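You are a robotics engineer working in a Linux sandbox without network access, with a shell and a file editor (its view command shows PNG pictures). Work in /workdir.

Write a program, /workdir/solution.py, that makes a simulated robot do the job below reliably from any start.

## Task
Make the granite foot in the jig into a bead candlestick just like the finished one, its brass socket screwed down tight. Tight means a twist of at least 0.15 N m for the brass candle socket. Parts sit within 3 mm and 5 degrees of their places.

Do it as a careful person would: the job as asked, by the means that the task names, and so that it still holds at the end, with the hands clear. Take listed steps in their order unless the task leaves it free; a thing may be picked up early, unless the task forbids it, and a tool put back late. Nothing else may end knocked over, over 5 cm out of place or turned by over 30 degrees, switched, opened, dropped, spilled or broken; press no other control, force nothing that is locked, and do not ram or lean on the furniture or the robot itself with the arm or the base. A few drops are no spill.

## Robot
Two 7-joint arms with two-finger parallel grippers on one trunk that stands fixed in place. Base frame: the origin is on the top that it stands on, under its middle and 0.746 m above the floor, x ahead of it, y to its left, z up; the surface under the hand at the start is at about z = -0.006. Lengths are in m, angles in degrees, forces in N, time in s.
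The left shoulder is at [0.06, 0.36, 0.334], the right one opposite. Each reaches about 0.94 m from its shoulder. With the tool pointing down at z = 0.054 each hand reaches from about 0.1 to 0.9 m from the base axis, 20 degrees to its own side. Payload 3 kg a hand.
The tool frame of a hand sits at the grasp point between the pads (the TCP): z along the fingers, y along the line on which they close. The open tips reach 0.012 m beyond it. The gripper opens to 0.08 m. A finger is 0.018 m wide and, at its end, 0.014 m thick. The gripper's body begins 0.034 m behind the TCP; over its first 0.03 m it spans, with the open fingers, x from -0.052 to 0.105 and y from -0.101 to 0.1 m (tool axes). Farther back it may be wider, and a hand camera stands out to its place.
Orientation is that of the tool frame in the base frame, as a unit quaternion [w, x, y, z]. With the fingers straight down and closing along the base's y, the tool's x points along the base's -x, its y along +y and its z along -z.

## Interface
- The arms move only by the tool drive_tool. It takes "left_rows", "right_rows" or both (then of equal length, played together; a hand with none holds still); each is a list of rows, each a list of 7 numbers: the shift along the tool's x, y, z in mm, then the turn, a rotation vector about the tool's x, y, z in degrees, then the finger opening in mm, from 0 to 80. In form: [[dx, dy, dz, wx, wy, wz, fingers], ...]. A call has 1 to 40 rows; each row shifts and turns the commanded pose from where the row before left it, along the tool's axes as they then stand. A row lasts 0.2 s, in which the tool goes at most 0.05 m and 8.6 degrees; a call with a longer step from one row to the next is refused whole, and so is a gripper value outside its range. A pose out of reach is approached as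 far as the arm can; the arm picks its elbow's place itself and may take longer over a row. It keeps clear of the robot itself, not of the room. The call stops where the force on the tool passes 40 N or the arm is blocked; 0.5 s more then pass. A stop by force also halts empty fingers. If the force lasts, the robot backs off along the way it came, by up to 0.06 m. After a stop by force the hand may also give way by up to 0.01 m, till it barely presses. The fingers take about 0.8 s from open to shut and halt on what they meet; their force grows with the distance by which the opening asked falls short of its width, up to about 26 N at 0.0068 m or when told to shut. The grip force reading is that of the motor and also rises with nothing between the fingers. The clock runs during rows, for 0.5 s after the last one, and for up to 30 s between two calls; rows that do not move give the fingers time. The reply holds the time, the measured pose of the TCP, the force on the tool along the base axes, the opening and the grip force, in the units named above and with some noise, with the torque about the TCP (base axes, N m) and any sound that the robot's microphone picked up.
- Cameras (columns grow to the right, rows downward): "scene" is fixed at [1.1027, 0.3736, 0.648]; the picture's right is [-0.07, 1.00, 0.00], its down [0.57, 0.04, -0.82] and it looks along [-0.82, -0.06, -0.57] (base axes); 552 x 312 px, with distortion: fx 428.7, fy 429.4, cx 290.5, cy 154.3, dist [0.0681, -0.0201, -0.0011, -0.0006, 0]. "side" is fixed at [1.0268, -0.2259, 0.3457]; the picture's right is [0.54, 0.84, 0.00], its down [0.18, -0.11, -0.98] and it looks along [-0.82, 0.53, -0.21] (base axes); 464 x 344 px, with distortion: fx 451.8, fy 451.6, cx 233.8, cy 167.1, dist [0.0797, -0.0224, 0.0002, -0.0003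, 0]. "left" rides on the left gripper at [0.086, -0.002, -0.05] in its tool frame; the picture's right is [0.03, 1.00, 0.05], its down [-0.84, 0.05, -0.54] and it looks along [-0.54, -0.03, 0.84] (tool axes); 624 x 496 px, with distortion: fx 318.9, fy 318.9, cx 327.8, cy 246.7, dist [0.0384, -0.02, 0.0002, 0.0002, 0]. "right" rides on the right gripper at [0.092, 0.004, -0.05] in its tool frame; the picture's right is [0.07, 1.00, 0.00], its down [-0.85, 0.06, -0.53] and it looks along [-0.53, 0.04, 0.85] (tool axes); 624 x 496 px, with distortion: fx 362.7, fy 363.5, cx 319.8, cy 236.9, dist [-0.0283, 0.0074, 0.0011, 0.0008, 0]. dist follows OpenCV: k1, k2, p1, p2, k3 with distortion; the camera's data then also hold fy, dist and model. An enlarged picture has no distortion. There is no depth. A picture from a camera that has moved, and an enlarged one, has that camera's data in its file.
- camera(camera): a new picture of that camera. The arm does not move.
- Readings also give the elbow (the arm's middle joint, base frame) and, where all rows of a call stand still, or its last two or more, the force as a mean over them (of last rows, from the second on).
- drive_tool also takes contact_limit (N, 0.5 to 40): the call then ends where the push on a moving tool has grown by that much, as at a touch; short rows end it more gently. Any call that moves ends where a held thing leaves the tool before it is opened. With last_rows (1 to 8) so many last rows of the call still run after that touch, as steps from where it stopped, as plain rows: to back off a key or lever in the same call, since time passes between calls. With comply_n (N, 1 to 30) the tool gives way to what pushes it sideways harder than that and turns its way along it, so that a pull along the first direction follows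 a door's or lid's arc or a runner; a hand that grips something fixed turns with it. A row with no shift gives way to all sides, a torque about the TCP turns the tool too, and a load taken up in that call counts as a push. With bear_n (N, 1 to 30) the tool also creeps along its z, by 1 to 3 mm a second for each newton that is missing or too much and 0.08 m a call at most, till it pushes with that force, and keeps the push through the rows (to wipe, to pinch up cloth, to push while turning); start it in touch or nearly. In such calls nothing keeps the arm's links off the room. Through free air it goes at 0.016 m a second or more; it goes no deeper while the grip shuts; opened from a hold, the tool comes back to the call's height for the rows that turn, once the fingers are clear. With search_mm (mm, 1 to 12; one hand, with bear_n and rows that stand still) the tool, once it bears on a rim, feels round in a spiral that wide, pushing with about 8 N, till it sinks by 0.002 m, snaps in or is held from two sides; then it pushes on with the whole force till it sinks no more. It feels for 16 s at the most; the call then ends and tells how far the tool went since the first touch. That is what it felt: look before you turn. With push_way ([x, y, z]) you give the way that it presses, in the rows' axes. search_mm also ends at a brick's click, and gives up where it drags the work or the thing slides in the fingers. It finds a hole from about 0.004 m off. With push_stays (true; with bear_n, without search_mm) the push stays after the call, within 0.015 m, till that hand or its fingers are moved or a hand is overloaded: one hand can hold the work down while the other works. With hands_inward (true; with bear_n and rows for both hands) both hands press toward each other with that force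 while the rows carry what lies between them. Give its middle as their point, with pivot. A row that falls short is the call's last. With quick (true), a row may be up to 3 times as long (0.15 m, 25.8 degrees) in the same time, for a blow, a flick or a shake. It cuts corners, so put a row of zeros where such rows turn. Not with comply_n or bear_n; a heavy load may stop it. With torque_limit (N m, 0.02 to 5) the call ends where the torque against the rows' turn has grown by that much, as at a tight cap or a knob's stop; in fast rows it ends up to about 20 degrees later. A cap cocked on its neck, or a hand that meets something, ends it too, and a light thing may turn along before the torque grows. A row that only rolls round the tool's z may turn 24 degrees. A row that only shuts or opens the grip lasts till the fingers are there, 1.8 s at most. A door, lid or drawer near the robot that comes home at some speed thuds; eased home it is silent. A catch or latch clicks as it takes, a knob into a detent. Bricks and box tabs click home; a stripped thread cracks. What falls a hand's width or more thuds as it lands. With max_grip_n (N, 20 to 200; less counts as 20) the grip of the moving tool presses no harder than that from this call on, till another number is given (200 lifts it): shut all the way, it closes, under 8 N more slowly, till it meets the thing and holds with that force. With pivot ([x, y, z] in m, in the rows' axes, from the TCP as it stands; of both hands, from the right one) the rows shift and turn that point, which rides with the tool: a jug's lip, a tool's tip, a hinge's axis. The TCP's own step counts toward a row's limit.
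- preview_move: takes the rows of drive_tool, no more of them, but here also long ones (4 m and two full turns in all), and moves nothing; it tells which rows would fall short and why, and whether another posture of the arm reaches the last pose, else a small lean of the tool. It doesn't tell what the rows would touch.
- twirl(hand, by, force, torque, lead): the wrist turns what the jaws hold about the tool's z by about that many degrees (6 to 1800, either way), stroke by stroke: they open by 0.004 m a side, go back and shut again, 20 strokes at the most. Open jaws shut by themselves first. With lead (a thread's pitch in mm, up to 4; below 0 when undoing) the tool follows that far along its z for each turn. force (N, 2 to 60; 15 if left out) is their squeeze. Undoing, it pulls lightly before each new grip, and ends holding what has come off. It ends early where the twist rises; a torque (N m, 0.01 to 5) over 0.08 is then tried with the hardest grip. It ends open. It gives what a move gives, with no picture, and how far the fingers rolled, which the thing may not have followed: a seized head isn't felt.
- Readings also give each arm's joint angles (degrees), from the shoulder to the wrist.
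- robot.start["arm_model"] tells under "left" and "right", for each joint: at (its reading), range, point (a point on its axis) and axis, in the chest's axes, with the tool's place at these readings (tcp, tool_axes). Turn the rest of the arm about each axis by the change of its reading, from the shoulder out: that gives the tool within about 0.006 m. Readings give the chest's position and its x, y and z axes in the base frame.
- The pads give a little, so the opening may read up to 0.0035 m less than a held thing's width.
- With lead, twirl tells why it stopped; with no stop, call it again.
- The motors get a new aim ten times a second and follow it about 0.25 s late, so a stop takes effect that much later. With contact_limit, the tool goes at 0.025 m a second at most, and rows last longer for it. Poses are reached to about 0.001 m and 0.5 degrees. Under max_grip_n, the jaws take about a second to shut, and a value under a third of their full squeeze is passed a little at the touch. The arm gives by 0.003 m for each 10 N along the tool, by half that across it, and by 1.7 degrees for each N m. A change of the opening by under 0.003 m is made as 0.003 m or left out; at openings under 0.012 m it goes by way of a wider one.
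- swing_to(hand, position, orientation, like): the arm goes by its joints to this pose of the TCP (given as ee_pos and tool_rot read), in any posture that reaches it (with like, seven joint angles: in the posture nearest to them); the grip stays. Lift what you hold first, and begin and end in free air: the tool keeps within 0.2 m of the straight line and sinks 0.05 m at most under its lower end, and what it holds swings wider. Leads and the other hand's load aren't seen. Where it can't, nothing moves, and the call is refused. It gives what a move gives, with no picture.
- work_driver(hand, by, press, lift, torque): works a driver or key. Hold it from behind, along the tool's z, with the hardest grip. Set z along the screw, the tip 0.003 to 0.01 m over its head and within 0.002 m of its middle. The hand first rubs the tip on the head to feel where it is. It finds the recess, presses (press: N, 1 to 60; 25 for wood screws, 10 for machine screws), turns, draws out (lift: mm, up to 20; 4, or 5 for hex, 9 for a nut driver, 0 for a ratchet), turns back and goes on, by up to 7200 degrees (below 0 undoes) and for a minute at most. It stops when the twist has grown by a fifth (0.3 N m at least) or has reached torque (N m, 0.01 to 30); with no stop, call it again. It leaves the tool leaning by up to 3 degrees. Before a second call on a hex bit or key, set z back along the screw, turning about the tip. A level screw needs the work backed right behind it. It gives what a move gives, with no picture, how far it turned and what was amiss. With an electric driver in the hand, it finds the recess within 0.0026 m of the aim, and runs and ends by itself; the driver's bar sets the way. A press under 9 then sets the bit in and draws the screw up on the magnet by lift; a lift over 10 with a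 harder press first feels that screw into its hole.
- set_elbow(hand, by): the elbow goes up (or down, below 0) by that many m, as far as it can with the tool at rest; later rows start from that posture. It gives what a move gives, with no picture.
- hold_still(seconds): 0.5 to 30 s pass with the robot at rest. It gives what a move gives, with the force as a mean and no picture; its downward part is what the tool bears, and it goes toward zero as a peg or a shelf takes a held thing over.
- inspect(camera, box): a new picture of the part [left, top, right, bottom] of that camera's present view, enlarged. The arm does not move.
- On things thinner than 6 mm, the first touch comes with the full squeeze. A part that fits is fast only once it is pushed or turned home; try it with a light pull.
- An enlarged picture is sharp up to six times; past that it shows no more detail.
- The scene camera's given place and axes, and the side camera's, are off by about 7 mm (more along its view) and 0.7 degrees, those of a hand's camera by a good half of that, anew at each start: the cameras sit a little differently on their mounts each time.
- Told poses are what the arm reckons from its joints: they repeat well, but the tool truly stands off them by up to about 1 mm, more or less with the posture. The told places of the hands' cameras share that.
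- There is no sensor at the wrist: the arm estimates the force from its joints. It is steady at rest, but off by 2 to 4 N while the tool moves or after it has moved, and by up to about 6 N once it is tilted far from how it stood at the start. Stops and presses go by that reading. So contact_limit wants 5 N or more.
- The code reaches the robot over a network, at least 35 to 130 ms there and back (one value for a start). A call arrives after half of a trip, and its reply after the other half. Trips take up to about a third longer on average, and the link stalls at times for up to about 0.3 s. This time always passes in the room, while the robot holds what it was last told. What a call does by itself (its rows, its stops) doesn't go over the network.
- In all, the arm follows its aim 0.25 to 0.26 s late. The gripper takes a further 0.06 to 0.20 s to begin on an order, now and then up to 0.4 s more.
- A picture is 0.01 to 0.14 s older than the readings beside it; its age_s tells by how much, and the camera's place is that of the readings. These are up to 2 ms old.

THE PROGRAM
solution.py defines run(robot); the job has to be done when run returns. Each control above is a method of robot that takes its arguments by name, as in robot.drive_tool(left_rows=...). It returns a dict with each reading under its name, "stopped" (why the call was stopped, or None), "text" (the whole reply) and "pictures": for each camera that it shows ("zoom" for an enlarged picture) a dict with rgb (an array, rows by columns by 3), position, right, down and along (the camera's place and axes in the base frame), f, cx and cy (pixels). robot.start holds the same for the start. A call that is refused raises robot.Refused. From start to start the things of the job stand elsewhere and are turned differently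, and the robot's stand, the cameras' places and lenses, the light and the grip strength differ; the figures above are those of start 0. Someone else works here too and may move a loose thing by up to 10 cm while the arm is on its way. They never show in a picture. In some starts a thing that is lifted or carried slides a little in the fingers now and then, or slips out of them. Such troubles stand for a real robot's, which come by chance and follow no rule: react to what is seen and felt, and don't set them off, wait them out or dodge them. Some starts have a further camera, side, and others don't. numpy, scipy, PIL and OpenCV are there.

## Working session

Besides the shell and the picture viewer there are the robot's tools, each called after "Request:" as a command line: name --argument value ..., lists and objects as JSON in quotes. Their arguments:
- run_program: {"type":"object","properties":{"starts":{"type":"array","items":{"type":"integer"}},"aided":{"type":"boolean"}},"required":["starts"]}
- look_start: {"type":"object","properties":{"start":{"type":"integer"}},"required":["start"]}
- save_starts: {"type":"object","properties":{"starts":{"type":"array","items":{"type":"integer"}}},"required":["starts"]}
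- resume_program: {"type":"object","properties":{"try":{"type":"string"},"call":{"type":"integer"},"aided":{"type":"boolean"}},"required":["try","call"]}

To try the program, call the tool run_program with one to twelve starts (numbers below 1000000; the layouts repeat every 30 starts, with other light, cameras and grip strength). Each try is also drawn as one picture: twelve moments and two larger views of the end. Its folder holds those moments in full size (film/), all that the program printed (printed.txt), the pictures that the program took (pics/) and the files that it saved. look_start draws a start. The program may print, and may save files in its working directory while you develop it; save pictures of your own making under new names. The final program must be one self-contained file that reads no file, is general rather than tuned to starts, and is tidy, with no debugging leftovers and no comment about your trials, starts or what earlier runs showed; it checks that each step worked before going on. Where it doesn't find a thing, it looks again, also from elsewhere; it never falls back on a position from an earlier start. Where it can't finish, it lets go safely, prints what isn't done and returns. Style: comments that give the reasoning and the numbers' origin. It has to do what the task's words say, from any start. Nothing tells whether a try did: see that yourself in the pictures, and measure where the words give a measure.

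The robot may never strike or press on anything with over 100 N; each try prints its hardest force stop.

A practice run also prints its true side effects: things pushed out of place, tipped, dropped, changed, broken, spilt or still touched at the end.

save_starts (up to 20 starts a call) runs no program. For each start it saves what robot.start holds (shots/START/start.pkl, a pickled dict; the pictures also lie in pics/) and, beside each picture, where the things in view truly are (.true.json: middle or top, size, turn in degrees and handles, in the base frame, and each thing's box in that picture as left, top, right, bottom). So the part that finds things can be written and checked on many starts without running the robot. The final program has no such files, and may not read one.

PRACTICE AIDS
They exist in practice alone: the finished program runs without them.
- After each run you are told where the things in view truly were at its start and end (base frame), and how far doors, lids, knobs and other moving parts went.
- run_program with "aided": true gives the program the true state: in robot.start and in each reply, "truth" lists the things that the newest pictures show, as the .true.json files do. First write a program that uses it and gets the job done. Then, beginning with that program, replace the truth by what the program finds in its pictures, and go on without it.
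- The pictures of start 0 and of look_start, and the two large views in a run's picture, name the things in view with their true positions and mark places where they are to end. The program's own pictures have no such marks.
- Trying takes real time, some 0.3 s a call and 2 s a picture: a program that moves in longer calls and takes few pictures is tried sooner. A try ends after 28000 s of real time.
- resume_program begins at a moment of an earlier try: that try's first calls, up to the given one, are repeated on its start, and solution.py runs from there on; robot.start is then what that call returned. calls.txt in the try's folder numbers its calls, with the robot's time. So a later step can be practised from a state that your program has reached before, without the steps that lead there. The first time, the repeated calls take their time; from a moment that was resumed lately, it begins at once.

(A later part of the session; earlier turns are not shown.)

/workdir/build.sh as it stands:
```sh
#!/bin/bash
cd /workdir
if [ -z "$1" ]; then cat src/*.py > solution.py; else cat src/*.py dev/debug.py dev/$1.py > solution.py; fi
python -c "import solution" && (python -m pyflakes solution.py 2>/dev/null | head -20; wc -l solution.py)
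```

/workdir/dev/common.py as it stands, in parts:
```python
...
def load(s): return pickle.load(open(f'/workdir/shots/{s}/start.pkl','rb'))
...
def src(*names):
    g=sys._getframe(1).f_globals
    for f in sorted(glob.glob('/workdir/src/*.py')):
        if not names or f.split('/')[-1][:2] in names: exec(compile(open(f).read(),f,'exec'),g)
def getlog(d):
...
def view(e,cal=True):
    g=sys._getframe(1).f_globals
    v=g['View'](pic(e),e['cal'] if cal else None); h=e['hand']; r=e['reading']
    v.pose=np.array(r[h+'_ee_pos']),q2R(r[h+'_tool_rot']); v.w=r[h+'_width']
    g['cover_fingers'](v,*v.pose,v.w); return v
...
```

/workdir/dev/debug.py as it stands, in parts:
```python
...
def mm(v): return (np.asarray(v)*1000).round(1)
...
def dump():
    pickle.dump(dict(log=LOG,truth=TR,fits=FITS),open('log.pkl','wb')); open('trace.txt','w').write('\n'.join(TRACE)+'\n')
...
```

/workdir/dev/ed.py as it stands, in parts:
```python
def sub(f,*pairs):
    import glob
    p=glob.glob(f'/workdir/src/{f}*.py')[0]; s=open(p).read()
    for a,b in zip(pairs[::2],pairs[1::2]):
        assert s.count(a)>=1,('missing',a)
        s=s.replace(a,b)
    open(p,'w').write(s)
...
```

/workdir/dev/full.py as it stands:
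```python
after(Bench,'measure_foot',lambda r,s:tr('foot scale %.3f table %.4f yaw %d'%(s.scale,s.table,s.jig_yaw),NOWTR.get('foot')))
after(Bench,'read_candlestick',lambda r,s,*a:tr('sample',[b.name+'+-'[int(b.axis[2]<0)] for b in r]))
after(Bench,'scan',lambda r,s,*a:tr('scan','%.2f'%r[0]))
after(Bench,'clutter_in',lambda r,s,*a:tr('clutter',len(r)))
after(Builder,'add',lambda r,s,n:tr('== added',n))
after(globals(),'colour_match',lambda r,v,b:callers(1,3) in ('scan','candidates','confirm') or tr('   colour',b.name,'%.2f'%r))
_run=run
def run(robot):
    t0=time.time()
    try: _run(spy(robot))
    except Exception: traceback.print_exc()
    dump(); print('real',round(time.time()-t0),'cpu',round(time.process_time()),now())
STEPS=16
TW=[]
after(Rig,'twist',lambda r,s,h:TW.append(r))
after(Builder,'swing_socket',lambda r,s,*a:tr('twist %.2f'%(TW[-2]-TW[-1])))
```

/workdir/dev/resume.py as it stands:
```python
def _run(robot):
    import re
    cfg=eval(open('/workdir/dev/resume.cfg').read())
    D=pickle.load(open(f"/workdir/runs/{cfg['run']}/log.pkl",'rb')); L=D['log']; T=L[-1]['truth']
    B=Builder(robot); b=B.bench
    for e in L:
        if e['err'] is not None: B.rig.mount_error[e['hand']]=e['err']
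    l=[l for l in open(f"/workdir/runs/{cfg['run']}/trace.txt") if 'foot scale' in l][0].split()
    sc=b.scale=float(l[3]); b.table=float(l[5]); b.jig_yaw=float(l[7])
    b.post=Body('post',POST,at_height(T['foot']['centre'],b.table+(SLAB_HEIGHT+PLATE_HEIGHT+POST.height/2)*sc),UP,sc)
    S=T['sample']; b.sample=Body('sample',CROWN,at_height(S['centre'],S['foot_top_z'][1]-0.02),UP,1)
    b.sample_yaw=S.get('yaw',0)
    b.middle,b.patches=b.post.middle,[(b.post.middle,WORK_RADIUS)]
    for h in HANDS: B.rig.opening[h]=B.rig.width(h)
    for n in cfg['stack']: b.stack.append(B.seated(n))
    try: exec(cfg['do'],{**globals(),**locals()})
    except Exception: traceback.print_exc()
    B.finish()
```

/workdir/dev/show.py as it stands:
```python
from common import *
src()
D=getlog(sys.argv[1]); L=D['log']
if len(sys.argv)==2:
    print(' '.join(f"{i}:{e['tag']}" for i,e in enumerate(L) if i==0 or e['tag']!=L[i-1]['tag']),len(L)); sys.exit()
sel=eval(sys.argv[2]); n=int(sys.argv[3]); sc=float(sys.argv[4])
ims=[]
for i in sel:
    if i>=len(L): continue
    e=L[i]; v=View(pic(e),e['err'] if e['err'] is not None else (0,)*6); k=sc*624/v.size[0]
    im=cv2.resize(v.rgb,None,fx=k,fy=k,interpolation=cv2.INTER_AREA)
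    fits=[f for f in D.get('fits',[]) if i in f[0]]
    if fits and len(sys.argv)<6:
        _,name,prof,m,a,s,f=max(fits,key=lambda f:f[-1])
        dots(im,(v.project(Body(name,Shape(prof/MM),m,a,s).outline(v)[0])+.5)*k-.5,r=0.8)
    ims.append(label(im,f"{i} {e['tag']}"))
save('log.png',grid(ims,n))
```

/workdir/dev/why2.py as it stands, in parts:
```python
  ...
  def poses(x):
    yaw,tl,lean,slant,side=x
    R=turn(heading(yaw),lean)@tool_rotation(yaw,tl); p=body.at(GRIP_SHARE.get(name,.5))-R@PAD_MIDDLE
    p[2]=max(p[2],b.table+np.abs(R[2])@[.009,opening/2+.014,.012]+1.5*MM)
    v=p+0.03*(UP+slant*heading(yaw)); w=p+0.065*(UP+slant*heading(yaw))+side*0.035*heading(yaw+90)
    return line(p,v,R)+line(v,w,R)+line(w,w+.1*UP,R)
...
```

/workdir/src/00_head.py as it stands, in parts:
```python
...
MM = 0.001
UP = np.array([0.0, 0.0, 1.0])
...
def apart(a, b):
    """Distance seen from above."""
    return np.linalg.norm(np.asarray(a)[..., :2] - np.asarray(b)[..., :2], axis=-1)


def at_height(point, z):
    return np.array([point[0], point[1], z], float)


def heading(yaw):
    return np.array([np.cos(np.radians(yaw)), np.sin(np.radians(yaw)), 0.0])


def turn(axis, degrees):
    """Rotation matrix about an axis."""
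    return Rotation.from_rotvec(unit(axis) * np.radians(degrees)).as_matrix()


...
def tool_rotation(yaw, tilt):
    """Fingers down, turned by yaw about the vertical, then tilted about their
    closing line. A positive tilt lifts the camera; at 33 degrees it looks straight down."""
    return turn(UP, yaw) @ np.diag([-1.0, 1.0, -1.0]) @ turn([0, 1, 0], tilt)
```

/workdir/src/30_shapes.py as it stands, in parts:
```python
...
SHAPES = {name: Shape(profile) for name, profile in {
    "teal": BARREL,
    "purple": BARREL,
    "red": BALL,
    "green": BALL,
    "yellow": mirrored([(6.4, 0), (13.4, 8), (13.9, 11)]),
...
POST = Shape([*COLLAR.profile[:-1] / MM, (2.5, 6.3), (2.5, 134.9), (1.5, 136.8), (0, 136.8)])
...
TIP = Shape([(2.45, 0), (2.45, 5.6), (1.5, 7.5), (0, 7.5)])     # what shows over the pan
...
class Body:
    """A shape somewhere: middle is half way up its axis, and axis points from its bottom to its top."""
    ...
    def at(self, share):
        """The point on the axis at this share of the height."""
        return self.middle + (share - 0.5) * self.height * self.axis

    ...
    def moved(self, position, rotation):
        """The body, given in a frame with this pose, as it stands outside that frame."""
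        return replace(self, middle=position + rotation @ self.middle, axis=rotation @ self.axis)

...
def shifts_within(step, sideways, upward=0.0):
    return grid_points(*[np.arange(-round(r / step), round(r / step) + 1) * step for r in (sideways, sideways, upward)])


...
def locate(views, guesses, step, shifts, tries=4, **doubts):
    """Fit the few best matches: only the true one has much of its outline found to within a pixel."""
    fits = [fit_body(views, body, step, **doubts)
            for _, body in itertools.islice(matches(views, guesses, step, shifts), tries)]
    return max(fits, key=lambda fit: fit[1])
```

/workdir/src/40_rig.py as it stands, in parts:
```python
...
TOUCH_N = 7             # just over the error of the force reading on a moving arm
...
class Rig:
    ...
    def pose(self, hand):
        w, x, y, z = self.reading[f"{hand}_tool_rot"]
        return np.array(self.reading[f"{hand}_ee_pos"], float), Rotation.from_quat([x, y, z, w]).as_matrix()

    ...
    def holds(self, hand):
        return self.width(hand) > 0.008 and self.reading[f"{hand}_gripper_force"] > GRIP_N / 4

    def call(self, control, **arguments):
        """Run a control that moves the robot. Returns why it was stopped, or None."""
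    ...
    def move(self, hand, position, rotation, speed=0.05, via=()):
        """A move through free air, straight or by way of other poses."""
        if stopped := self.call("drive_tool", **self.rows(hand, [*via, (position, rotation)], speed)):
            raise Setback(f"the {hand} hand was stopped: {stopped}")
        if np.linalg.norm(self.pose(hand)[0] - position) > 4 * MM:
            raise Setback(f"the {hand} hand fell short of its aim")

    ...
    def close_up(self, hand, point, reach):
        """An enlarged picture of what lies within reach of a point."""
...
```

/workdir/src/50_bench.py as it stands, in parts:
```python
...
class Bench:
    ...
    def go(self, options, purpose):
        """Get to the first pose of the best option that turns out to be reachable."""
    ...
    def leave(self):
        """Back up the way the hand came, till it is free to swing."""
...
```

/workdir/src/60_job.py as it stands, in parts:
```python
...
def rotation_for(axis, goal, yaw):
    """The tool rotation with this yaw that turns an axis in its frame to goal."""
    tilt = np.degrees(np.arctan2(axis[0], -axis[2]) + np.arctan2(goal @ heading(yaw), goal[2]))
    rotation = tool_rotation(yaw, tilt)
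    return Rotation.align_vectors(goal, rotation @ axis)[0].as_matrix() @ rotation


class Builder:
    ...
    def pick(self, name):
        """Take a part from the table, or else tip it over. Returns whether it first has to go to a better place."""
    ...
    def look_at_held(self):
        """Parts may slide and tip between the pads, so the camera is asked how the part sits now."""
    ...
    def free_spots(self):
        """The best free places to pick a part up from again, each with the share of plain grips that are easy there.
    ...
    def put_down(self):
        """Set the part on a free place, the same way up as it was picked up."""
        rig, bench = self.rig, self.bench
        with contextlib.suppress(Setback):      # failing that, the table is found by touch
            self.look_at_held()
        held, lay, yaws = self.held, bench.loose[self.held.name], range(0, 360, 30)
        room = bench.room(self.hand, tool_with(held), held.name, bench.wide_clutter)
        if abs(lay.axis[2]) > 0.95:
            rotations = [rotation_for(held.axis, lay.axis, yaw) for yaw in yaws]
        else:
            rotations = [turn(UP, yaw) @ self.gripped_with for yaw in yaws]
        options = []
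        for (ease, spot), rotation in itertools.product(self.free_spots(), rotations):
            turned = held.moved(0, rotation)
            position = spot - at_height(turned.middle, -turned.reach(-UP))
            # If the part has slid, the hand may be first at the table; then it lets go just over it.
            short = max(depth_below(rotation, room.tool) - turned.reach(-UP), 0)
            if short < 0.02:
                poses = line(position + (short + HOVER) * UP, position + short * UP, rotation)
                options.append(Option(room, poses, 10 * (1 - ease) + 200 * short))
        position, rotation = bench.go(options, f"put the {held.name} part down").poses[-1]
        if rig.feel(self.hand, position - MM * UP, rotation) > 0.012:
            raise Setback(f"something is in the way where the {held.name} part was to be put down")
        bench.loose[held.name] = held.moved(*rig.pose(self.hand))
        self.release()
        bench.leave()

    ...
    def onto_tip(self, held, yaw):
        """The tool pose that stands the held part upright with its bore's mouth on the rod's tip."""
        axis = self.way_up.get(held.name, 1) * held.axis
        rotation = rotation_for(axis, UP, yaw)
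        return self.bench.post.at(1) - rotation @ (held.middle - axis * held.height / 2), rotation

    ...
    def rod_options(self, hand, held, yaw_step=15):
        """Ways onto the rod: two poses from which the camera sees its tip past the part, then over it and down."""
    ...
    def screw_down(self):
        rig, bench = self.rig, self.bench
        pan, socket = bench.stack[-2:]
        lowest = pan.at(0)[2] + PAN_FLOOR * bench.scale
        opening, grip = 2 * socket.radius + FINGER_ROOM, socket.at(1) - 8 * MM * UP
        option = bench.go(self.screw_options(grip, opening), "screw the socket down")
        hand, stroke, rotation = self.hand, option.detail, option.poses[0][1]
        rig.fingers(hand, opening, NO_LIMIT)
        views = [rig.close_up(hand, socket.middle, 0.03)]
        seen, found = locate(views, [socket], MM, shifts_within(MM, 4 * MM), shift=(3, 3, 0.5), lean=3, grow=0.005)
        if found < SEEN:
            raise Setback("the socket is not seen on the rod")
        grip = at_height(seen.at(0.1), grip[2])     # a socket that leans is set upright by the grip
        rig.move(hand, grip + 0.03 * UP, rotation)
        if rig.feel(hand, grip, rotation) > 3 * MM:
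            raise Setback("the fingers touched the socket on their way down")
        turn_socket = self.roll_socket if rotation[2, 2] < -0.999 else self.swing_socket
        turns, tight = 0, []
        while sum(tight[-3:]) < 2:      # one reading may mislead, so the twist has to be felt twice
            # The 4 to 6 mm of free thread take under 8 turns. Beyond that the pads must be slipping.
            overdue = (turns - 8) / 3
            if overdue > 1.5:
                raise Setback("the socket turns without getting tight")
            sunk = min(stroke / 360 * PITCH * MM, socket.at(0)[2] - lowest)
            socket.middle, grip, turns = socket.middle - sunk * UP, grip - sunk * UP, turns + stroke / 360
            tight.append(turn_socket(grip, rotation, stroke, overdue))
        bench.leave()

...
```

```bash
cd /workdir && cat src/20_vision.py | sed -n '1,400p'
```

```text
# ---------------------------------------------------------------------------
# Pictures and edge fitting
# ---------------------------------------------------------------------------

class View:
    """One picture with its camera. The rows of axes are right, down and along."""

    def __init__(self, picture, mount_error=(0,) * 6):
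        self.rgb = np.ascontiguousarray(picture["rgb"], np.uint8)
        self.told_eye = np.array(picture["position"], float)
        self.told_axes = Rotation.from_matrix([picture["right"], picture["down"], picture["along"]]).as_matrix()
        self.correct(np.array(mount_error, float))
        self.focal = np.array([picture["f"], picture.get("fy") or picture["f"]], float)
        self.middle = np.array([picture["cx"], picture["cy"]], float)
        dist = picture.get("dist")
        self.dist = np.zeros(5) if dist is None else np.array(dist, float)
        self.size = np.array(self.rgb.shape[1::-1])
        self.covered = np.zeros(self.rgb.shape[:2], np.uint8)
        self._edges = {}

    def correct(self, mount_error):
        """mount_error is a shift and a rotation vector, both in the camera's told axes."""
        self.eye = self.told_eye + mount_error[:3] @ self.told_axes
        self.axes = Rotation.from_rotvec(mount_error[3:]).as_matrix().T @ self.told_axes

    def _distort(self, xy):
        k1, k2, p1, p2, k3 = self.dist
        x, y = xy[..., 0], xy[..., 1]
        r2 = np.minimum(x * x + y * y, 2.0)     # the polynomial folds back far outside the picture
        gain = 1 + r2 * (k1 + r2 * (k2 + r2 * k3))
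        return np.stack([x * gain + 2 * p1 * x * y + p2 * (r2 + 2 * x * x),
                         y * gain + p1 * (r2 + 2 * y * y) + 2 * p2 * x * y], -1)

    def project(self, points):
        local = (np.asarray(points, float) - self.eye) @ self.axes.T
        xy = local[..., :2] / np.maximum(local[..., 2:], 1e-4)
        return (self._distort(xy) if self.dist.any() else xy) * self.focal + self.middle

    def rays(self, pixels):
        seen = (np.asarray(pixels, float) - self.middle) / self.focal
        xy = seen.copy()
        for _ in range(6):
            xy += seen - self._distort(xy)
        return unit(np.concatenate([xy, np.ones_like(xy[..., :1])], -1) @ self.axes)

    def on_level(self, pixels, z):
        """Where the rays through these pixels meet the horizontal plane at height z."""
        rays = self.rays(pixels)
        return self.eye + rays * ((z - self.eye[2]) / np.minimum(rays[..., 2:], -1e-3))

    def holds(self, pixels, border=2):
        return np.all((pixels >= border) & (pixels <= self.size - 1 - border), -1)

    def cover(self, corners):
        """Mark what a convex thing in front of the camera hides."""
        hull = cv2.convexHull(np.clip(self.project(corners), -9000, 9000).astype(np.int32))
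        cv2.fillConvexPoly(self.covered, hull, 1)

    def shows(self, points):
        pixels = self.project(points)
        return self.holds(pixels) & (sample(self.covered, pixels) == 0)

    def pixels_per_metre(self, point):
        return self.focal[0] / max((np.asarray(point) - self.eye) @ self.axes[2], 1e-3)

    def colours(self, points):
        return sample(self.rgb, self.project(points)).astype(float)

    def edges(self, blur):
        """Per pixel: cosine and sine of twice the edge normal's angle, and the edge's strength.
        Doubling the angle drops the edge's sign, which depends on light and background."""
        if blur not in self._edges:
            # The square root evens out contrast between shade and sunlight.
            image = cv2.GaussianBlur(np.sqrt(self.rgb.astype(np.float32) + 12), (0, 0), blur)
            gx = cv2.Scharr(image, -1, 1, 0) * (blur / 32)
            gy = cv2.Scharr(image, -1, 0, 1) * (blur / 32)
            c, s = (gx * gx - gy * gy).sum(2), 2 * (gx * gy).sum(2)
            power = np.hypot(c, s) + 1e-9
            self._edges[blur] = np.dstack([c / power, s / power, np.sqrt(power)])
        return self._edges[blur]


FAINT_EDGE = 0.12       # strength of a step of about four grey levels, a little over the grain


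def sample(image, pixels):
    """Bilinear samples of an image at pixel places of any shape."""
    flat = np.asarray(pixels, np.float32).reshape(-1, 2)
    padded = np.resize(flat, (len(flat) // 1024 + 1, 1024, 2))     # remap wants a modest 2-D map
    values = cv2.remap(image, padded, None, cv2.INTER_LINEAR)
    return values.reshape(-1, *image.shape[2:])[:len(flat)].reshape(*pixels.shape[:-1], *image.shape[2:])


def outline_in(view, points, tangents):
    """Pixels and picture normals of model edges."""
    pixels = view.project(points)
    along = unit(view.project(points + 1e-4 * tangents) - pixels)
    return pixels, along[..., ::-1] * [1, -1]


def alignment(view, pixels, normals, blur):
    """How well the picture's edges run along the model's (-1 to 1), and their strength."""
    found = sample(view.edges(blur), pixels)
    nx, ny = normals[..., 0], normals[..., 1]
    return found[..., 0] * (nx * nx - ny * ny) + found[..., 1] * 2 * nx * ny, found[..., 2]


def agreement(view, points, normals, shifts, blur):
    """Support for each point of an outline at each shift: near 1 on the real thing,
    about 0 on clutter or a bare top. The shifts are taken in batches to keep the arrays small."""
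    batches = []
    for batch in np.array_split(shifts, len(shifts) // 500 + 1):
        aligned, strength = alignment(view, view.project(points + batch[:, None]), np.float32(normals), blur)
        batches.append(aligned * (aligned * strength) ** 2 / (strength ** 2 + FAINT_EDGE ** 2))
    return np.vstack(batches)


def by_sector(pixels, values):
    """Means of values along an outline, for each sixth of the way round it."""
    if len(pixels) < 12:
        return []
    sectors = np.arctan2(*(pixels - pixels.mean(0)).T) // (np.pi / 3)
    return [values[..., sectors == sector].mean(-1) for sector in np.unique(sectors) if (sectors == sector).sum() > 2]


def all_round(sectors, floor):
    """Their geometric mean: one strong edge, or a match in one picture of two, then counts for little."""
    return np.exp(np.log(np.maximum(sectors, 0) + floor).mean(0)) - floor


def nearest_edges(view, pixels, normals, reach):
    """Offset along each normal to the like-running edges within about reach pixels,
    and a weight (0 to 1) that says how surely there is one."""
    blur = 1.0 if reach < 3 else 1.6
    step = max(0.5, reach / 8)
    offsets = np.arange(-2.5 * reach - step, 2.5 * reach + 1.5 * step, step)
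    places = pixels[:, None] + offsets[:, None] * normals[:, None]
    aligned, strength = alignment(view, places, normals[:, None], blur)
    before, here, after = strength[:, :-2], strength[:, 1:-1], strength[:, 2:]
    peak = (here > before) & (here >= after) & view.holds(places[:, 1:-1])
    at = offsets[1:-1] + step * np.clip(0.5 * (after - before) / (2 * here - before - after + 1e-9), -0.5, 0.5)
    weight = (peak * np.maximum(aligned[:, 1:-1], 0) ** 4 * here ** 2 / (here ** 2 + FAINT_EDGE ** 2)
              * np.exp(-0.5 * (at / reach) ** 2))
    share = weight ** 2
    return (share * at).sum(1) / (share.sum(1) + 1e-12), weight.max(1)


def fit_edges(views, model, place, spread, reaches):
    """Pull a model's edges onto those of the pictures (Gauss-Newton with a narrowing search).

    model(x, view) gives the visible edge points and tangents in the model's own frame and
    place(x, points, view) puts them into the room. The parameters x start at zero, with spread as
    their prior standard deviation. reaches are the search widths in metres, one per round.
    Returns x and the share of the outline that was found."""
    spread = np.asarray(spread, float)
    x, found = np.zeros(len(spread)), 0.0
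    for reach in reaches:
        normal_matrix, pull, sectors = np.eye(len(x)), -x / spread, []
        for view in views:
            own, tangents = model(x, view)
            if len(own) == 0:
                continue
            points = place(x, own, view)
            pixels, normals = outline_in(view, points, place(x, own + tangents, view) - points)
            width = max(0.9, reach * view.pixels_per_metre(points.mean(0)))
            offset, weight = nearest_edges(view, pixels, normals, width)
            slopes = np.column_stack([
                ((view.project(place(x + nudge, own, view)) - pixels) * normals).sum(1) / 0.01
                for nudge in np.diag(spread * 0.01)])
            trust = weight / (0.7 * width) ** 2
            normal_matrix += slopes.T @ (slopes * trust[:, None])
            pull += slopes.T @ (offset * trust)
            sectors += by_sector(pixels, weight)
        if not sectors:
            return x, 0.0
        x, found = x + spread * np.linalg.solve(normal_matrix, pull), all_round(sectors, 0.02)
    return x, found


def narrowing(first, last):
    """Search widths that shrink by about a third per round, with a repeat at the end."""
    rounds = max(2, int(np.log(first / last) / np.log(1.45)) + 2)
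    return [*np.geomspace(first, last, rounds), last]


def common_features(first, second):
    """Pixels in two pictures from above that show the same small marks."""
    sift = cv2.SIFT_create(600, contrastThreshold=0.02)
    keys, descriptions = zip(*(sift.detectAndCompute(view.rgb, None) for view in (first, second)))
    if not all(keys):
        return np.zeros((2, 0, 2))
    matches = cv2.BFMatcher(crossCheck=True).match(*descriptions)
    pixels = np.array([[keys[0][m.queryIdx].pt for m in matches], [keys[1][m.trainIdx].pt for m in matches]])
    return pixels[:, np.linalg.norm(first.on_level(pixels[0], 0) - second.on_level(pixels[1], 0), axis=1) < 0.04]
```

```bash
cd /workdir && python - <<'E'
import glob,re,numpy as np
rows=[]
for f in sorted(glob.glob('runs/0[3-6]*/trace.txt')):
    tilt=None;best=None
    for l in open(f):
        if 'went screw' in l:
            m=re.search(r'tilt (-?\d+)',l); tilt=int(m[1]) if m else None; best=None
        if 'locate<screw_down' in l:
            m=re.search(r'found (\S+).*err \[(.*)\]',l)
            if m and (best is None or float(m[1])>best[0]): best=(float(m[1]),np.array(m[2].split(),float))
        if 'feel<screw_down' in l and best and tilt is not None:
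            rows.append((tilt,best[0],np.hypot(*best[1][:2]),f[5:-10])); best=None
for t in sorted({r[0] for r in rows}):
    R=[r for r in rows if r[0]==t]; e=np.array([r[2] for r in R])
    print(t,len(R),'med %.1f max %.1f'%(np.median(e),e.max()),[(r[3],r[1],round(r[2],1)) for r in R if r[2]>2.2])
E
cd dev && python show.py 064_start225 "[138,133]" 2 0.7; cat hds4.py | head -60; cat common.py
```

```text
-60 4 med 0.7 max 4.5 [('064_start225', 0.35, np.float64(4.5))]
-45 1 med 0.6 max 0.6 []
0 51 med 0.5 max 2.0 []
30 1 med 1.0 max 1.0 []
45 1 med 0.8 max 0.8 []
from common import *
import time
src()
cv2.setNumThreads(1)
np.set_printoptions(suppress=True,legacy='1.25',linewidth=200)
C=pickle.load(open('hds.pkl','rb')); slide=float(sys.argv[1]); n=0; t0=time.time()
for k,c in enumerate(C):
    if 'put_down' in c['e']['tag']: continue
    v=view(c['e']); name=c['name']
    body=Body(name,SHAPES[name],c['pm'],c['pa'],c['scale']).moved(*v.pose); body.middle=body.middle+slide*MM*UP
    b,f=locate_held(v,body,body.at(GRIP_SHARE.get(name,.5)),v.pose[1][:,1]); n+=1
    err=(b.middle-c['truth']['centre'])*1e3; tt=c['truth'].get('tilt',0); tt=min(tt,180-tt); t=angle_between(b.axis,UP); t=min(t,180-t)
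    if np.linalg.norm(err[:2])>2.2 or abs(err[2])>3 or abs(t-tt)>5 or f<.25:
        Q=v.pose[1]; print(slide,c['run'],c['i'],name,'tilt %.0f'%np.degrees(np.arctan2(Q[2,0],-Q[2,2])),'tt',tt,'t %.0f'%t,err.round(1),'%.2f'%f)
print(n,(time.time()-t0)/n)
import pickle, json, glob, numpy as np, cv2
def load(s): return pickle.load(open(f'/workdir/shots/{s}/start.pkl','rb'))
def truth(s):
    T={}
    for f in glob.glob(f'/workdir/shots/{s}/pics/*.true.json'):
        for t in json.load(open(f))['things']:
            d=T.setdefault(t['name'],dict(t,boxes={}))
            d['boxes'][f.split('_')[-1].split('.')[0]]=t.get('box')
    return T
def save(name,img): cv2.imwrite('/workdir/view/'+name, np.ascontiguousarray(img[...,::-1]) if img.ndim==3 else img)
def grid(imgs,n):
    h=max(i.shape[0] for i in imgs); w=max(i.shape[1] for i in imgs)
    R=(len(imgs)+n-1)//n
    o=np.zeros((R*h,n*w,3),np.uint8)
    for k,i in enumerate(imgs):
        if i.ndim==2: i=np.dstack([i]*3)
        o[k//n*h:k//n*h+i.shape[0],k%n*w:k%n*w+i.shape[1]]=i
    return o
import sys
def src(*names):
    g=sys._getframe(1).f_globals
    for f in sorted(glob.glob('/workdir/src/*.py')):
        if not names or f.split('/')[-1][:2] in names: exec(compile(open(f).read(),f,'exec'),g)
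def getlog(d):
    d=sorted(glob.glob(f'/workdir/runs/{d}'))[-1]
    D=pickle.load(open(d+'/log.pkl','rb'))
    errs={}
    for e in D['log']:
        if e['err'] is not None: errs[e['hand']]=e['err']
    for e in D['log']:
        e['cal']=errs.get(e['hand'])
    return D
def pic(e): return dict(e['pic'],rgb=cv2.imdecode(e['pic']['rgb'],1))
def label(im,t,y=14): cv2.putText(im,str(t),(4,y),0,0.5,(0,0,0),3); cv2.putText(im,str(t),(4,y),0,0.5,(255,255,0),1); return im
def dots(im,px,c=(0,255,0),r=1):
    for u in np.atleast_2d(px):
        if np.abs(u).max()<1e4: cv2.circle(im,tuple(np.round(u*8).astype(int)),int(r*8),c,-1,cv2.LINE_AA,3)
    return im
def q2R(q):
    from scipy.spatial.transform import Rotation
    return Rotation.from_quat([q[1],q[2],q[3],q[0]]).as_matrix()
def view(e,cal=True):
    g=sys._getframe(1).f_globals
    v=g['View'](pic(e),e['cal'] if cal else None); h=e['hand']; r=e['reading']
    v.pose=np.array(r[h+'_ee_pos']),q2R(r[h+'_tool_rot']); v.w=r[h+'_width']
    g['cover_fingers'](v,*v.pose,v.w); return v
def kind(n): return {'enamel':'pan','brass':'socket','granite':'foot','finished':'sample','sample':'sign'}.get(n.split()[0],n.split()[0])
```

```bash
cd /workdir && cat src/*.py | diff - /tmp/clean_063.py && echo "src == clean_063"; ls runs | tail -3; cat dev/ed.py; cat dev/resume.cfg; awk '$2>=280 && $2<=345' runs/064_start226/calls.txt | tr '\n' ';'
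```

```text
src == clean_063
063_start233
064_start225
064_start226
def sub(f,*pairs):
    import glob
    p=glob.glob(f'/workdir/src/{f}*.py')[0]; s=open(p).read()
    for a,b in zip(pairs[::2],pairs[1::2]):
        assert s.count(a)>=1,('missing',a)
        s=s.replace(a,b)
    open(p,'w').write(s)
def fn(f,name,new):
    """replace a whole def (method or function) by new text"""
    import glob,ast
    p=glob.glob(f'/workdir/src/{f}*.py')[0]; s=open(p).read()
    n=[n for n in ast.walk(ast.parse(s)) if isinstance(n,ast.FunctionDef) and n.name==name]
    assert len(n)==1,(name,len(n)); n=n[0]
    L=s.split('\n'); a=min([n.lineno]+[d.lineno for d in n.decorator_list])-1; b=n.end_lineno
    new=new.strip('\n')
    if not new:
        while b<len(L) and not L[b].strip(): b+=1
    L[a:b]=new.split('\n') if new else []
    open(p,'w').write('\n'.join(L))
dict(run='053_start215',stack=['teal','cream','red'],do='B.add("yellow")')
189 280.7 s drive_tool;190 281.9 s drive_tool;191 286.2 s drive_tool;192 288.0 s drive_tool;193 288.0 s inspect;194 290.0 s swing_to;195 290.1 s inspect;196 290.2 s inspect;197 290.2 s inspect;198 290.3 s inspect;199 292.0 s inspect;200 308.5 s swing_to;201 311.8 s swing_to;202 314.4 s swing_to;203 316.9 s swing_to;204 318.6 s swing_to;205 320.7 s swing_to;206 323.0 s swing_to;207 324.6 s swing_to;208 324.7 s preview_move;209 328.0 s drive_tool;210 328.1 s inspect;211 329.4 s drive_tool;212 332.7 s drive_tool;213 334.5 s drive_tool;214 337.1 s drive_tool;215 338.9 s swing_to;216 338.9 s preview_move;217 339.0 s inspect;218 340.9 s drive_tool;219 340.9 s inspect;220 341.2 s inspect;221 342.7 s drive_tool;
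```

View /workdir/view/log.png

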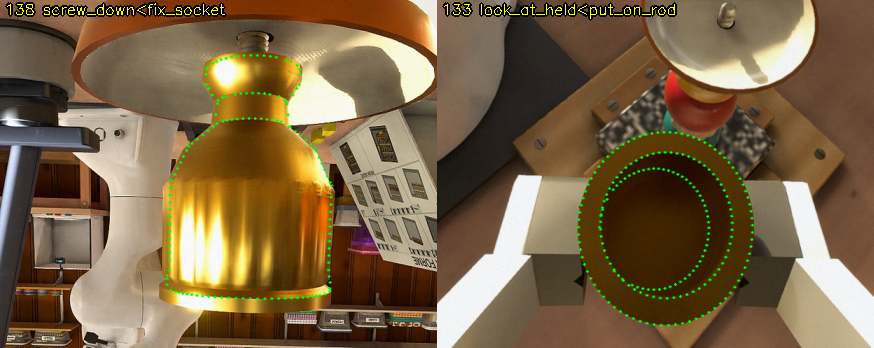

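```bash
cd /workdir && sed -n '/^def shifts_within/,/^def locate_post/p' src/3*.py | head -90; cd dev && cat > sd.py <<'E'
from common import *
src()
cv2.setNumThreads(1)
np.set_printoptions(suppress=True,legacy='1.25',linewidth=200)
import os
if not os.path.exists('sd.pkl'):
    C=[]
    for f in sorted(glob.glob('/workdir/runs/0[3-6]*/log.pkl')):
        D=getlog(f.split('/')[-2]); L=D['log']; F=D.get('fits',[])
        for i,e in enumerate(L):
            if e['tag'].startswith('screw_down') and 'socket' in e['truth']:
                prev=[x for x in F if x[1]=='socket' and i-1 in x[0]]
                if prev:
                    p=max(prev,key=lambda x:x[-1]); now=[x for x in F if x[0]==[i]]
                    C.append(dict(run=f.split('/')[-2],e=e,z=p[3][2],scale=np.median([x[5] for x in now]) if now else p[5]))
    pickle.dump(C,open('sd.pkl','wb'))
C=pickle.load(open('sd.pkl','rb')); rng=np.random.default_rng(0)
V={'old':lambda v,s:locate([v],[s],MM,shifts_within(MM,4*MM),shift=(3,3,.5),lean=3,grow=.005),
   'z2':lambda v,s:locate([v],[s],MM,shifts_within(MM,4*MM,2*MM),8,shift=(3,3,1),lean=3,grow=.005),
   'fine':lambda v,s:locate([v],[s],.5*MM,shifts_within(.5*MM,3*MM,2*MM),8,shift=(3,3,1),lean=3,grow=.005)}
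R={k:[] for k in V}
for c in C:
    v=view(c['e']); t=np.array(c['e']['truth']['socket']['centre'])
    for rep in range(2):
        s=Body('socket',SHAPES['socket'],at_height(t+rng.normal(0,.8*MM,3),c['z']),UP,c['scale'])
        for k,f in V.items():
            b,found=f(v,s); R[k].append((apart(b.at(.1),t)*1e3,found,c['run']))
for k,r in R.items():
    e=np.array([x[0] for x in r]); f=np.array([x[1] for x in r])
    print(k,len(e),'med %.2f p90 %.2f max %.1f'%(np.median(e),np.percentile(e,90),e.max()),'found med %.2f min %.2f'%(np.median(f),f.min()),[(x[2],round(x[0],1),round(x[1],2)) for x in r if x[0]>2])
E
timeout 560 python sd.py
```

```text
def shifts_within(step, sideways, upward=0.0):
    return grid_points(*[np.arange(-round(r / step), round(r / step) + 1) * step for r in (sideways, sideways, upward)])


def matches(views, guesses, step, shifts):
    """Slide each guessed body about. Yields the agreement and the body for each distinct match, best first."""
    scores = np.array([support(views, body.outline, shifts, step) for body in guesses])
    while scores.max() > -1:
        guess, shift = np.unravel_index(scores.argmax(), scores.shape)
        yield scores.max(), replace(guesses[guess], middle=guesses[guess].middle + shifts[shift])
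        scores[guess, np.linalg.norm(shifts - shifts[shift], axis=1) < 2.5 * step] = -1


def locate(views, guesses, step, shifts, tries=4, **doubts):
    """Fit the few best matches: only the true one has much of its outline found to within a pixel."""
    fits = [fit_body(views, body, step, **doubts)
            for _, body in itertools.islice(matches(views, guesses, step, shifts), tries)]
    return max(fits, key=lambda fit: fit[1])


# ---------------------------------------------------------------------------
# Recognising things
# ---------------------------------------------------------------------------

# Ranges of hue (degrees) and saturation, wide enough for lamplight and daylight alike.
COLOURS = {"teal": (143, 198, 0.3, 1), "green": (75, 135, 0.3, 1), "blue": (210, 258, 0.18, 1),
           "purple": (262, 330, 0.25, 1), "red": (345, 375, 0.5, 1), "yellow": (33, 63, 0.6, 1),
           "cream": (10, 75, 0, 0.55), "pan": (10, 75, 0, 0.48), "socket": (18, 56, 0.38, 1),
           "pan's underside": (-5, 32, 0.45, 1)}
RIGHT_COLOUR = 0.35     # share of a part's surface that has to be within its range; the rest may be glint or shade
WOOD_LIKE = ("yellow", "socket", "cream")       # colour tells these neither from the table nor surely apart
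# How a part can come to rest, as its axis' angle over the horizontal.
REST_ANGLES = {"yellow": (90, 41, 0), "blue": (90, 14, -90), "pan": (90, -90), "socket": (90, 18, 0, -90)}


def colour_likeness(name, rgb):
    hsv = cv2.cvtColor(np.float32(rgb).reshape(1, -1, 3) / 255, cv2.COLOR_RGB2HSV).reshape(np.shape(rgb))
    hue, saturation = hsv[..., 0], hsv[..., 1]
    first, last, palest, fullest = COLOURS[name]
    off_hue = np.abs((hue - (first + last) / 2 + 180) % 360 - 180) - (last - first) / 2
    off_hue = np.maximum(off_hue, 0) * np.clip(saturation / 0.1 - 1, 0, 1)      # white has no hue
    off_saturation = np.maximum(np.maximum(palest - saturation, saturation - fullest), 0)
    glare = np.sort(rgb)[..., 1] > 250       # in full sun any colour can burn out
    return np.maximum(np.exp(-(off_hue / 7) ** 2 - (off_saturation / 0.09) ** 2), 0.4 * glare)


def colour_match(views, body):
    """Share of a part's surface that has its colour. Overexposed places count for little."""
    colours = np.vstack([view.colours(body.surface(view)) for view in views])
    name = "pan's underside" if body.name == "pan" and body.axis[2] < 0 else body.name
    weights = np.where(colours.max(1) > 250, 0.1, 1)
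    return np.average(colour_likeness(name, colours), weights=weights) if len(colours) else 0.0


def paleness(view, body):
    """How much more blue a part sends back than the table round it: about twice as much if it is white."""
    ring = body.middle + (body.radius + 8 * MM) * np.array([heading(way) for way in range(0, 360, 10)]) @ view.axes
    blue = np.percentile([0, *view.colours(body.surface(view))[:, 2]], 93)
    return np.inf if blue > 215 else (blue + 5) / (np.median(view.colours(ring)[:, 2]) + 5)


def peaks(score, least, spacing):
    """Pixels and values of the local maxima over least, best first."""
    rows, columns = np.nonzero((score == ndimage.maximum_filter(score, int(spacing) * 2 + 1)) & (score > least))
    order = np.argsort(-score[rows, columns])
    return np.column_stack([columns, rows])[order], score[rows, columns][order]


def well_apart(scored, distance):
    """Of entries that begin with a score and a place, the best at each place."""
    kept = []
    for entry in sorted(scored, key=lambda entry: -entry[0]):
        if all(apart(entry[1], other[1]) > distance for other in kept):
            kept.append(entry)
    return kept


def pixels_per_mm(view):
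    return view.pixels_per_metre(view.on_level(view.size / 2, 0.0)) * MM


def blurred(image, sigma):
    return cv2.GaussianBlur(np.float32(image), (0, 0), sigma, borderType=cv2.BORDER_CONSTANT)


def granite_places(views):
    """Where slabs of speckled stone may be, likeliest first. Little else has strong edges
    in all directions within a few mm, all over a patch as wide as a foot."""
    found = []
    for view in views:
old 116 med 0.49 p90 1.21 max 4.7 found med 0.62 min 0.32 [('032_start80', 2.2, 0.61), ('032_start80', 2.2, 0.61), ('064_start225', 4.6, 0.32), ('064_start225', 4.7, 0.38)]
z2 116 med 0.62 p90 1.19 max 2.4 found med 0.62 min 0.49 [('032_start80', 2.2, 0.61), ('032_start80', 2.4, 0.61)]
fine 116 med 0.67 p90 1.13 max 2.4 found med 0.62 min 0.48 [('032_start80', 2.2, 0.61), ('032_start80', 2.4, 0.61)]
```

```bash
cd /workdir/dev && cat > e.py <<'E'
from ed import *
sub('60',
'''        views = [rig.close_up(hand, socket.middle, 0.03)]
        seen, found = locate(views, [socket], MM, shifts_within(MM, 4 * MM), shift=(3, 3, 0.5), lean=3, grow=0.005)
''','''        views, shifts = [rig.close_up(hand, socket.middle, 0.03)], shifts_within(MM, 4 * MM, 2 * MM)
        seen, found = locate(views, [socket], MM, shifts, 8, shift=(3, 3, 1), lean=3, grow=0.005)
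''',
'''        """Set the part on a free place, the same way up as it was picked up."""''',
'''        """Set the part on a free place, the same way up as it was picked up.
        If it has tipped in the fingers so far that the hand cannot do that, another way up has to do."""''',
'''        held, lay, yaws = self.held, bench.loose[self.held.name], range(0, 360, 30)
''','''        held, lay = self.held, bench.loose[self.held.name]
''',
'''        if abs(lay.axis[2]) > 0.95:
            rotations = [rotation_for(held.axis, lay.axis, yaw) for yaw in yaws]
        else:
            rotations = [turn(UP, yaw) @ self.gripped_with for yaw in yaws]
        options = []
        for (ease, spot), rotation in itertools.product(self.free_spots(), rotations):
            turned = held.moved(0, rotation)
''','''        choices = [self.gripped_with, tool_rotation(0, 0)]
        if abs(lay.axis[2]) > 0.95:
            choices.insert(0, rotation_for(held.axis, np.sign(held.axis @ self.gripped_with[2]) * UP, 0))
        options, yaws = [], range(0, 360, 30)
        for (ease, spot), (rank, choice), yaw in itertools.product(self.free_spots(), enumerate(choices), yaws):
            rotation = turn(UP, yaw) @ choice
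            turned = held.moved(0, rotation)
''',
'''10 * (1 - ease) + 200 * short))''','''10 * (1 - ease) + 200 * short + 8 * rank))''')
E
PYTHONPATH=. python e.py && sed -n '/    def put_down/,/# Threading/p' ../src/60_job.py
cat > exp_hole.py <<'E'
def hole_test(B,name,offs):
    rig,bench=B.rig,B.bench
    B.pick(name); hand=B.hand
    for dx,dy in offs:
        option=bench.go(B.rod_options(hand,B.held),'rod')
        thread=Body("thread",TIP,bench.post.at(1-TIP.height/POST.height/2),UP,bench.scale)
        views=[rig.close_up(hand,thread.middle,0.012)]; rig.move(hand,*option.poses[1]); views.append(rig.close_up(hand,thread.middle,0.012))
        thread,found=locate(views,[thread],0.4*MM,shifts_within(0.4*MM,4*MM,1.6*MM),8,shift=(3,3,1),grow=0.02)
        off=thread.at(1)-bench.post.at(1)
        B.look_at_held()
        err=at_height(B.held.moved(*rig.pose(hand)).middle-NOWTR[name]['centre'],0)
        position,rotation=B.onto_tip(B.held,option.detail)
        position+=off+err+dx*MM*heading(option.detail)+dy*MM*heading(option.detail+90)
        rig.move(hand,*option.poses[2]); rig.move(hand,position+0.015*UP,rotation)
        bench.way_out.insert(0,at_height(position,thread.middle[2]+0.07))
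        rig.move(hand,position+0.004*UP,rotation,speed=0.02)
        rig.close_up(hand,position,0.03); t0=NOWTR[name].get('tilt',0); T=rig.reading['t']
        rig.call("drive_tool",bear_n=TOUCH_N,search_mm=SEARCH,push_way=(-UP@rig.pose(hand)[1]).tolist(),**{f"{hand}_rows":[[0]*7]*3})
        txt=' '.join(l for l in rig.reading['text'].split('\n') if not l.startswith(('left','right','chest','t:')))[:230]
        rig.close_up(hand,position,0.03)
        print(name,(dx,dy),'fit err',mm(err)[:2],'moved',mm(rig.pose(hand)[0]-position),'tilt',t0,'->',NOWTR[name].get('tilt',0),'%.0f s'%(rig.reading['t']-T),txt)
        p=rig.pose(hand)[0]; rig.move(hand,at_height(p,position[2]+0.01),rotation,speed=0.02)
        bench.leave()
SEARCH=4
E
echo "dict(run='064_start226',stack=['teal','cream','red'],do='hole_test(B,\"yellow\",[(3.5,0),(-3.5,0),(0,3),(4.5,0),(-4.5,0)])')" > resume.cfg
cat full.py exp_hole.py resume.py > res.py; cd ..; ./build.sh res
```

```text
    def put_down(self):
        """Set the part on a free place, the same way up as it was picked up.
        If it has tipped in the fingers so far that the hand cannot do that, another way up has to do."""
        rig, bench = self.rig, self.bench
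        with contextlib.suppress(Setback):      # failing that, the table is found by touch
            self.look_at_held()
        held, lay = self.held, bench.loose[self.held.name]
        room = bench.room(self.hand, tool_with(held), held.name, bench.wide_clutter)
        choices = [self.gripped_with, tool_rotation(0, 0)]
        if abs(lay.axis[2]) > 0.95:
            choices.insert(0, rotation_for(held.axis, np.sign(held.axis @ self.gripped_with[2]) * UP, 0))
        options, yaws = [], range(0, 360, 30)
        for (ease, spot), (rank, choice), yaw in itertools.product(self.free_spots(), enumerate(choices), yaws):
            rotation = turn(UP, yaw) @ choice
            turned = held.moved(0, rotation)
            position = spot - at_height(turned.middle, -turned.reach(-UP))
            # If the part has slid, the hand may be first at the table; then it lets go just over it.
            short = max(depth_below(rotation, room.tool) - turned.reach(-UP), 0)
            if short < 0.02:
                poses = line(position + (short + HOVER) * UP, position + short * UP, rotation)
                options.append(Option(room, poses, 10 * (1 - ease) + 200 * short + 8 * rank))
        position, rotation = bench.go(options, f"put the {held.name} part down").poses[-1]
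        if rig.feel(self.hand, position - MM * UP, rotation) > 0.012:
            raise Setback(f"something is in the way where the {held.name} part was to be put down")
        bench.loose[held.name] = held.moved(*rig.pose(self.hand))
        self.release()
        bench.leave()

    # Threading
2352 solution.py
```

Request:
resume_program --try "064_start226" --call 193 --aided true

```text
start 226: the program ran to its end; ended at 508 s after 117 calls; force stops 0; side effects: none; picture: runs/065_start226/film.png
truly, at the start (base frame, m): teal clay bead middle [0.407, 0.231, 0.01], turned -109.0 degrees; cream clay bead middle [0.282, -0.084, 0.007], turned -30.0 degrees; red clay bead middle [0.386, 0.183, 0.011], turned -34.0 degrees; yellow clay bead middle [0.191, 0.285, 0.008], turned -111.0 degrees; blue clay bead middle [0.162, 0.037, 0.008], turned -79.0 degrees; enamel drip pan middle [0.469, 0.158, 0.003], turned 97.0 degrees; brass candle socket middle [0.372, 0.308, 0.011], turned -44.0 degrees; sample sign middle [0.586, 0.149, 0.015], turned -171.0 degrees; finished candlestick middle [0.46, -0.058, 0.087], turned -106.0 degrees; purple clay bead middle [0.474, 0.278, 0.01], turned 166.0 degrees; green clay bead middle [0.277, 0.323, 0.011], turned -163.0 degrees; granite foot middle [0.23, 0.143, 0.082], turned -142.0 degrees
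truly, at the end (base frame, m): teal clay bead middle [0.23, 0.143, 0.044], turned -155.0 degrees; cream clay bead middle [0.23, 0.144, 0.066], turned -4.0 degrees; red clay bead middle [0.231, 0.144, 0.09], turned -2.0 degrees; yellow clay bead middle [0.259, -0.068, 0.008], turned -44.0 degrees; blue clay bead middle [0.162, 0.037, 0.008], turned -79.0 degrees; enamel drip pan middle [0.469, 0.158, 0.003], turned 97.0 degrees; brass candle socket middle [0.372, 0.308, 0.011], turned -44.0 degrees
yellow (3.5, 0) fit err [1.2 1. ] moved [  0.8   2.8 -54.1] tilt 2 -> 0 9 s the right tool went since the first touch: [0.0004, 0.0018, -0.0444] stopped in row 3 (right hand): it sank and bears again, or is held from two sides; the commanded pose is now the measured one
yellow (-3.5, 0) fit err [1.6 1.3] moved [ -2.7  -2.3 -52.8] tilt 4 -> 3 12 s the right tool went since the first touch: [-0.0034, -0.0028, -0.0537] stopped in row 3 (right hand): it sank and bears again, or is held from two sides; the commanded pose is now the measured one
yellow (0, 3) fit err [2.2 2.2] moved [ -3.3   2.1 -52.5] tilt 1 -> 1 12 s the right tool went since the first touch: [-0.0036, 0.0017, -0.0548] stopped in row 3 (right hand): it sank and bears again, or is held from two sides; the commanded pose is now the measured one
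yellow (4.5, 0) fit err [1. 1.] moved [  1.5  -9.5 -50.4] tilt 2 -> 20 14 s the right tool went since the first touch: [0.0017, -0.0091, -0.0505] stopped in row 3 (right hand): it sank and bears again, or is held from two sides; the commanded pose is now the measured one
yellow (-4.5, 0) fit err [1.2 0.7] moved [-2.5 -0.5 -7.3] tilt 0 -> 25 8 s the right tool went since the first touch: [-0.0028, -0.0016, -0.0067] stopped in row 3 (right hand): it sank and bears again, or is held from two sides; the commanded pose is now the measured one
real 297 cpu 42 508/45
```

```bash
cd /workdir/dev && sed -i 's/^SEARCH=4/SEARCH=2.5/' exp_hole.py && cat > resume.cfg <<'E'
dict(run='064_start226',stack=['teal','cream','red'],do='''
for n in ("yellow","blue","pan"):
    try: hole_test(B,n,[(0,0),(2.5,0),(-2.5,0),(0,2.5),(3.7,0),(-3.7,0)])
    except Exception as e: print(n,repr(e))
    b.leave()
    if B.rig.holds(B.hand): B.put_down()
    B.held=None
''')
E
cat full.py exp_hole.py resume.py > res.py; cd ..; ./build.sh res; grep -h -A1 "feel<put_on_rod" runs/0[3-6]*/trace.txt | grep -c "feel<put_on_rod";  grep -h -A2 "feel<put_on_rod" runs/0[3-6]*/trace.txt | grep -A1 "feel left" | grep -B1 release | grep -o "feel left [0-9.]*" | awk '{printf "%s ",$3}'; echo; grep -h -o "the [a-z]* part stopped [-0-9.]* mm" runs/0[3-6]*/printed.txt | awk '{printf "%s:%s ",$2,$5}'
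```

```text
2352 solution.py
382
3.6 
yellow:0.2 pan:-0.9 socket:-2.1 socket:0.7 socket:0.7 socket:9.5 socket:7.4 pan:0.7 pan:0.9 pan:0.2 socket:1.3 socket:0.2 cream:-1.3 yellow:-0.0 yellow:0.3 yellow:1.2 yellow:1.4 yellow:-0.9 socket:0.9 
```

Request:
resume_program --try "064_start226" --call 193 --aided true

```text
start 226: the program ran to its end; ended at 624 s after 142 calls; force stops 0; side effects: none; picture: runs/066_start226/film.png
truly, at the start (base frame, m): teal clay bead middle [0.407, 0.231, 0.01], turned -109.0 degrees; cream clay bead middle [0.282, -0.084, 0.007], turned -30.0 degrees; red clay bead middle [0.386, 0.183, 0.011], turned -34.0 degrees; yellow clay bead middle [0.191, 0.285, 0.008], turned -111.0 degrees; blue clay bead middle [0.162, 0.037, 0.008], turned -79.0 degrees; enamel drip pan middle [0.469, 0.158, 0.003], turned 97.0 degrees; brass candle socket middle [0.372, 0.308, 0.011], turned -44.0 degrees; sample sign middle [0.586, 0.149, 0.015], turned -171.0 degrees; finished candlestick middle [0.46, -0.058, 0.087], turned -106.0 degrees; purple clay bead middle [0.474, 0.278, 0.01], turned 166.0 degrees; green clay bead middle [0.277, 0.323, 0.011], turned -163.0 degrees; granite foot middle [0.23, 0.143, 0.082], turned -142.0 degrees
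truly, at the end (base frame, m): teal clay bead middle [0.231, 0.143, 0.044], turned -156.0 degrees; cream clay bead middle [0.231, 0.144, 0.066], turned -4.0 degrees; red clay bead middle [0.231, 0.143, 0.09], turned 0.0 degrees; yellow clay bead middle [0.256, -0.069, 0.008], turned -59.0 degrees; blue clay bead middle [0.379, 0.203, 0.008], turned -104.0 degrees; enamel drip pan middle [0.47, 0.157, 0.003], turned 93.0 degrees; brass candle socket middle [0.372, 0.308, 0.011], turned -44.0 degrees
yellow (0, 0) fit err [1.7 5. ] moved [ -0.7  -1.  -52.9] tilt 2 -> 1 21 s the right tool went since the first touch: [-0.0008, -0.0014, -0.0004]
yellow Setback('the right hand fell short of its aim')
blue (0, 0) fit err [-0.1  0.1] moved [ -1.1  -1.2 -53.4] tilt 1 -> 2 22 s the right tool went since the first touch: [-0.0008, -0.0011, -0.0006]
blue Setback('the right hand fell short of its aim')
pan (0, 0) fit err [ 0.3 -0.6] moved [  1.   -0.8 -52.2] tilt 0 -> 1 22 s the right tool went since the first touch: [0.0013, -0.0013, -0.001]
pan Setback('the right hand fell short of its aim')
real 484 cpu 103 623/50
```

```bash
cd /workdir/dev && python - <<'E'
s=open('exp_hole.py').read()
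s=s.replace('''        p=rig.pose(hand)[0]; rig.move(hand,at_height(p,position[2]+0.01),rotation,speed=0.02)
''','''        p=at_height(rig.pose(hand)[0],position[2]+0.01); R0=rig.pose(hand)[1]
        ang=lambda R:Rotation.from_matrix(R@rotation.T).as_rotvec(degrees=True).round(1)
        with contextlib.suppress(Setback): rig.move(hand,p,rotation,speed=0.02)
        print('    back: off',mm(rig.pose(hand)[0]-p),'turn before',ang(R0),'after',ang(rig.pose(hand)[1]))
''').replace('[:230]','[44:110]')
open('exp_hole.py','w').write(s)
E
cat full.py exp_hole.py resume.py > res.py; cd ..; ./build.sh res
```

```text
2355 solution.py
```

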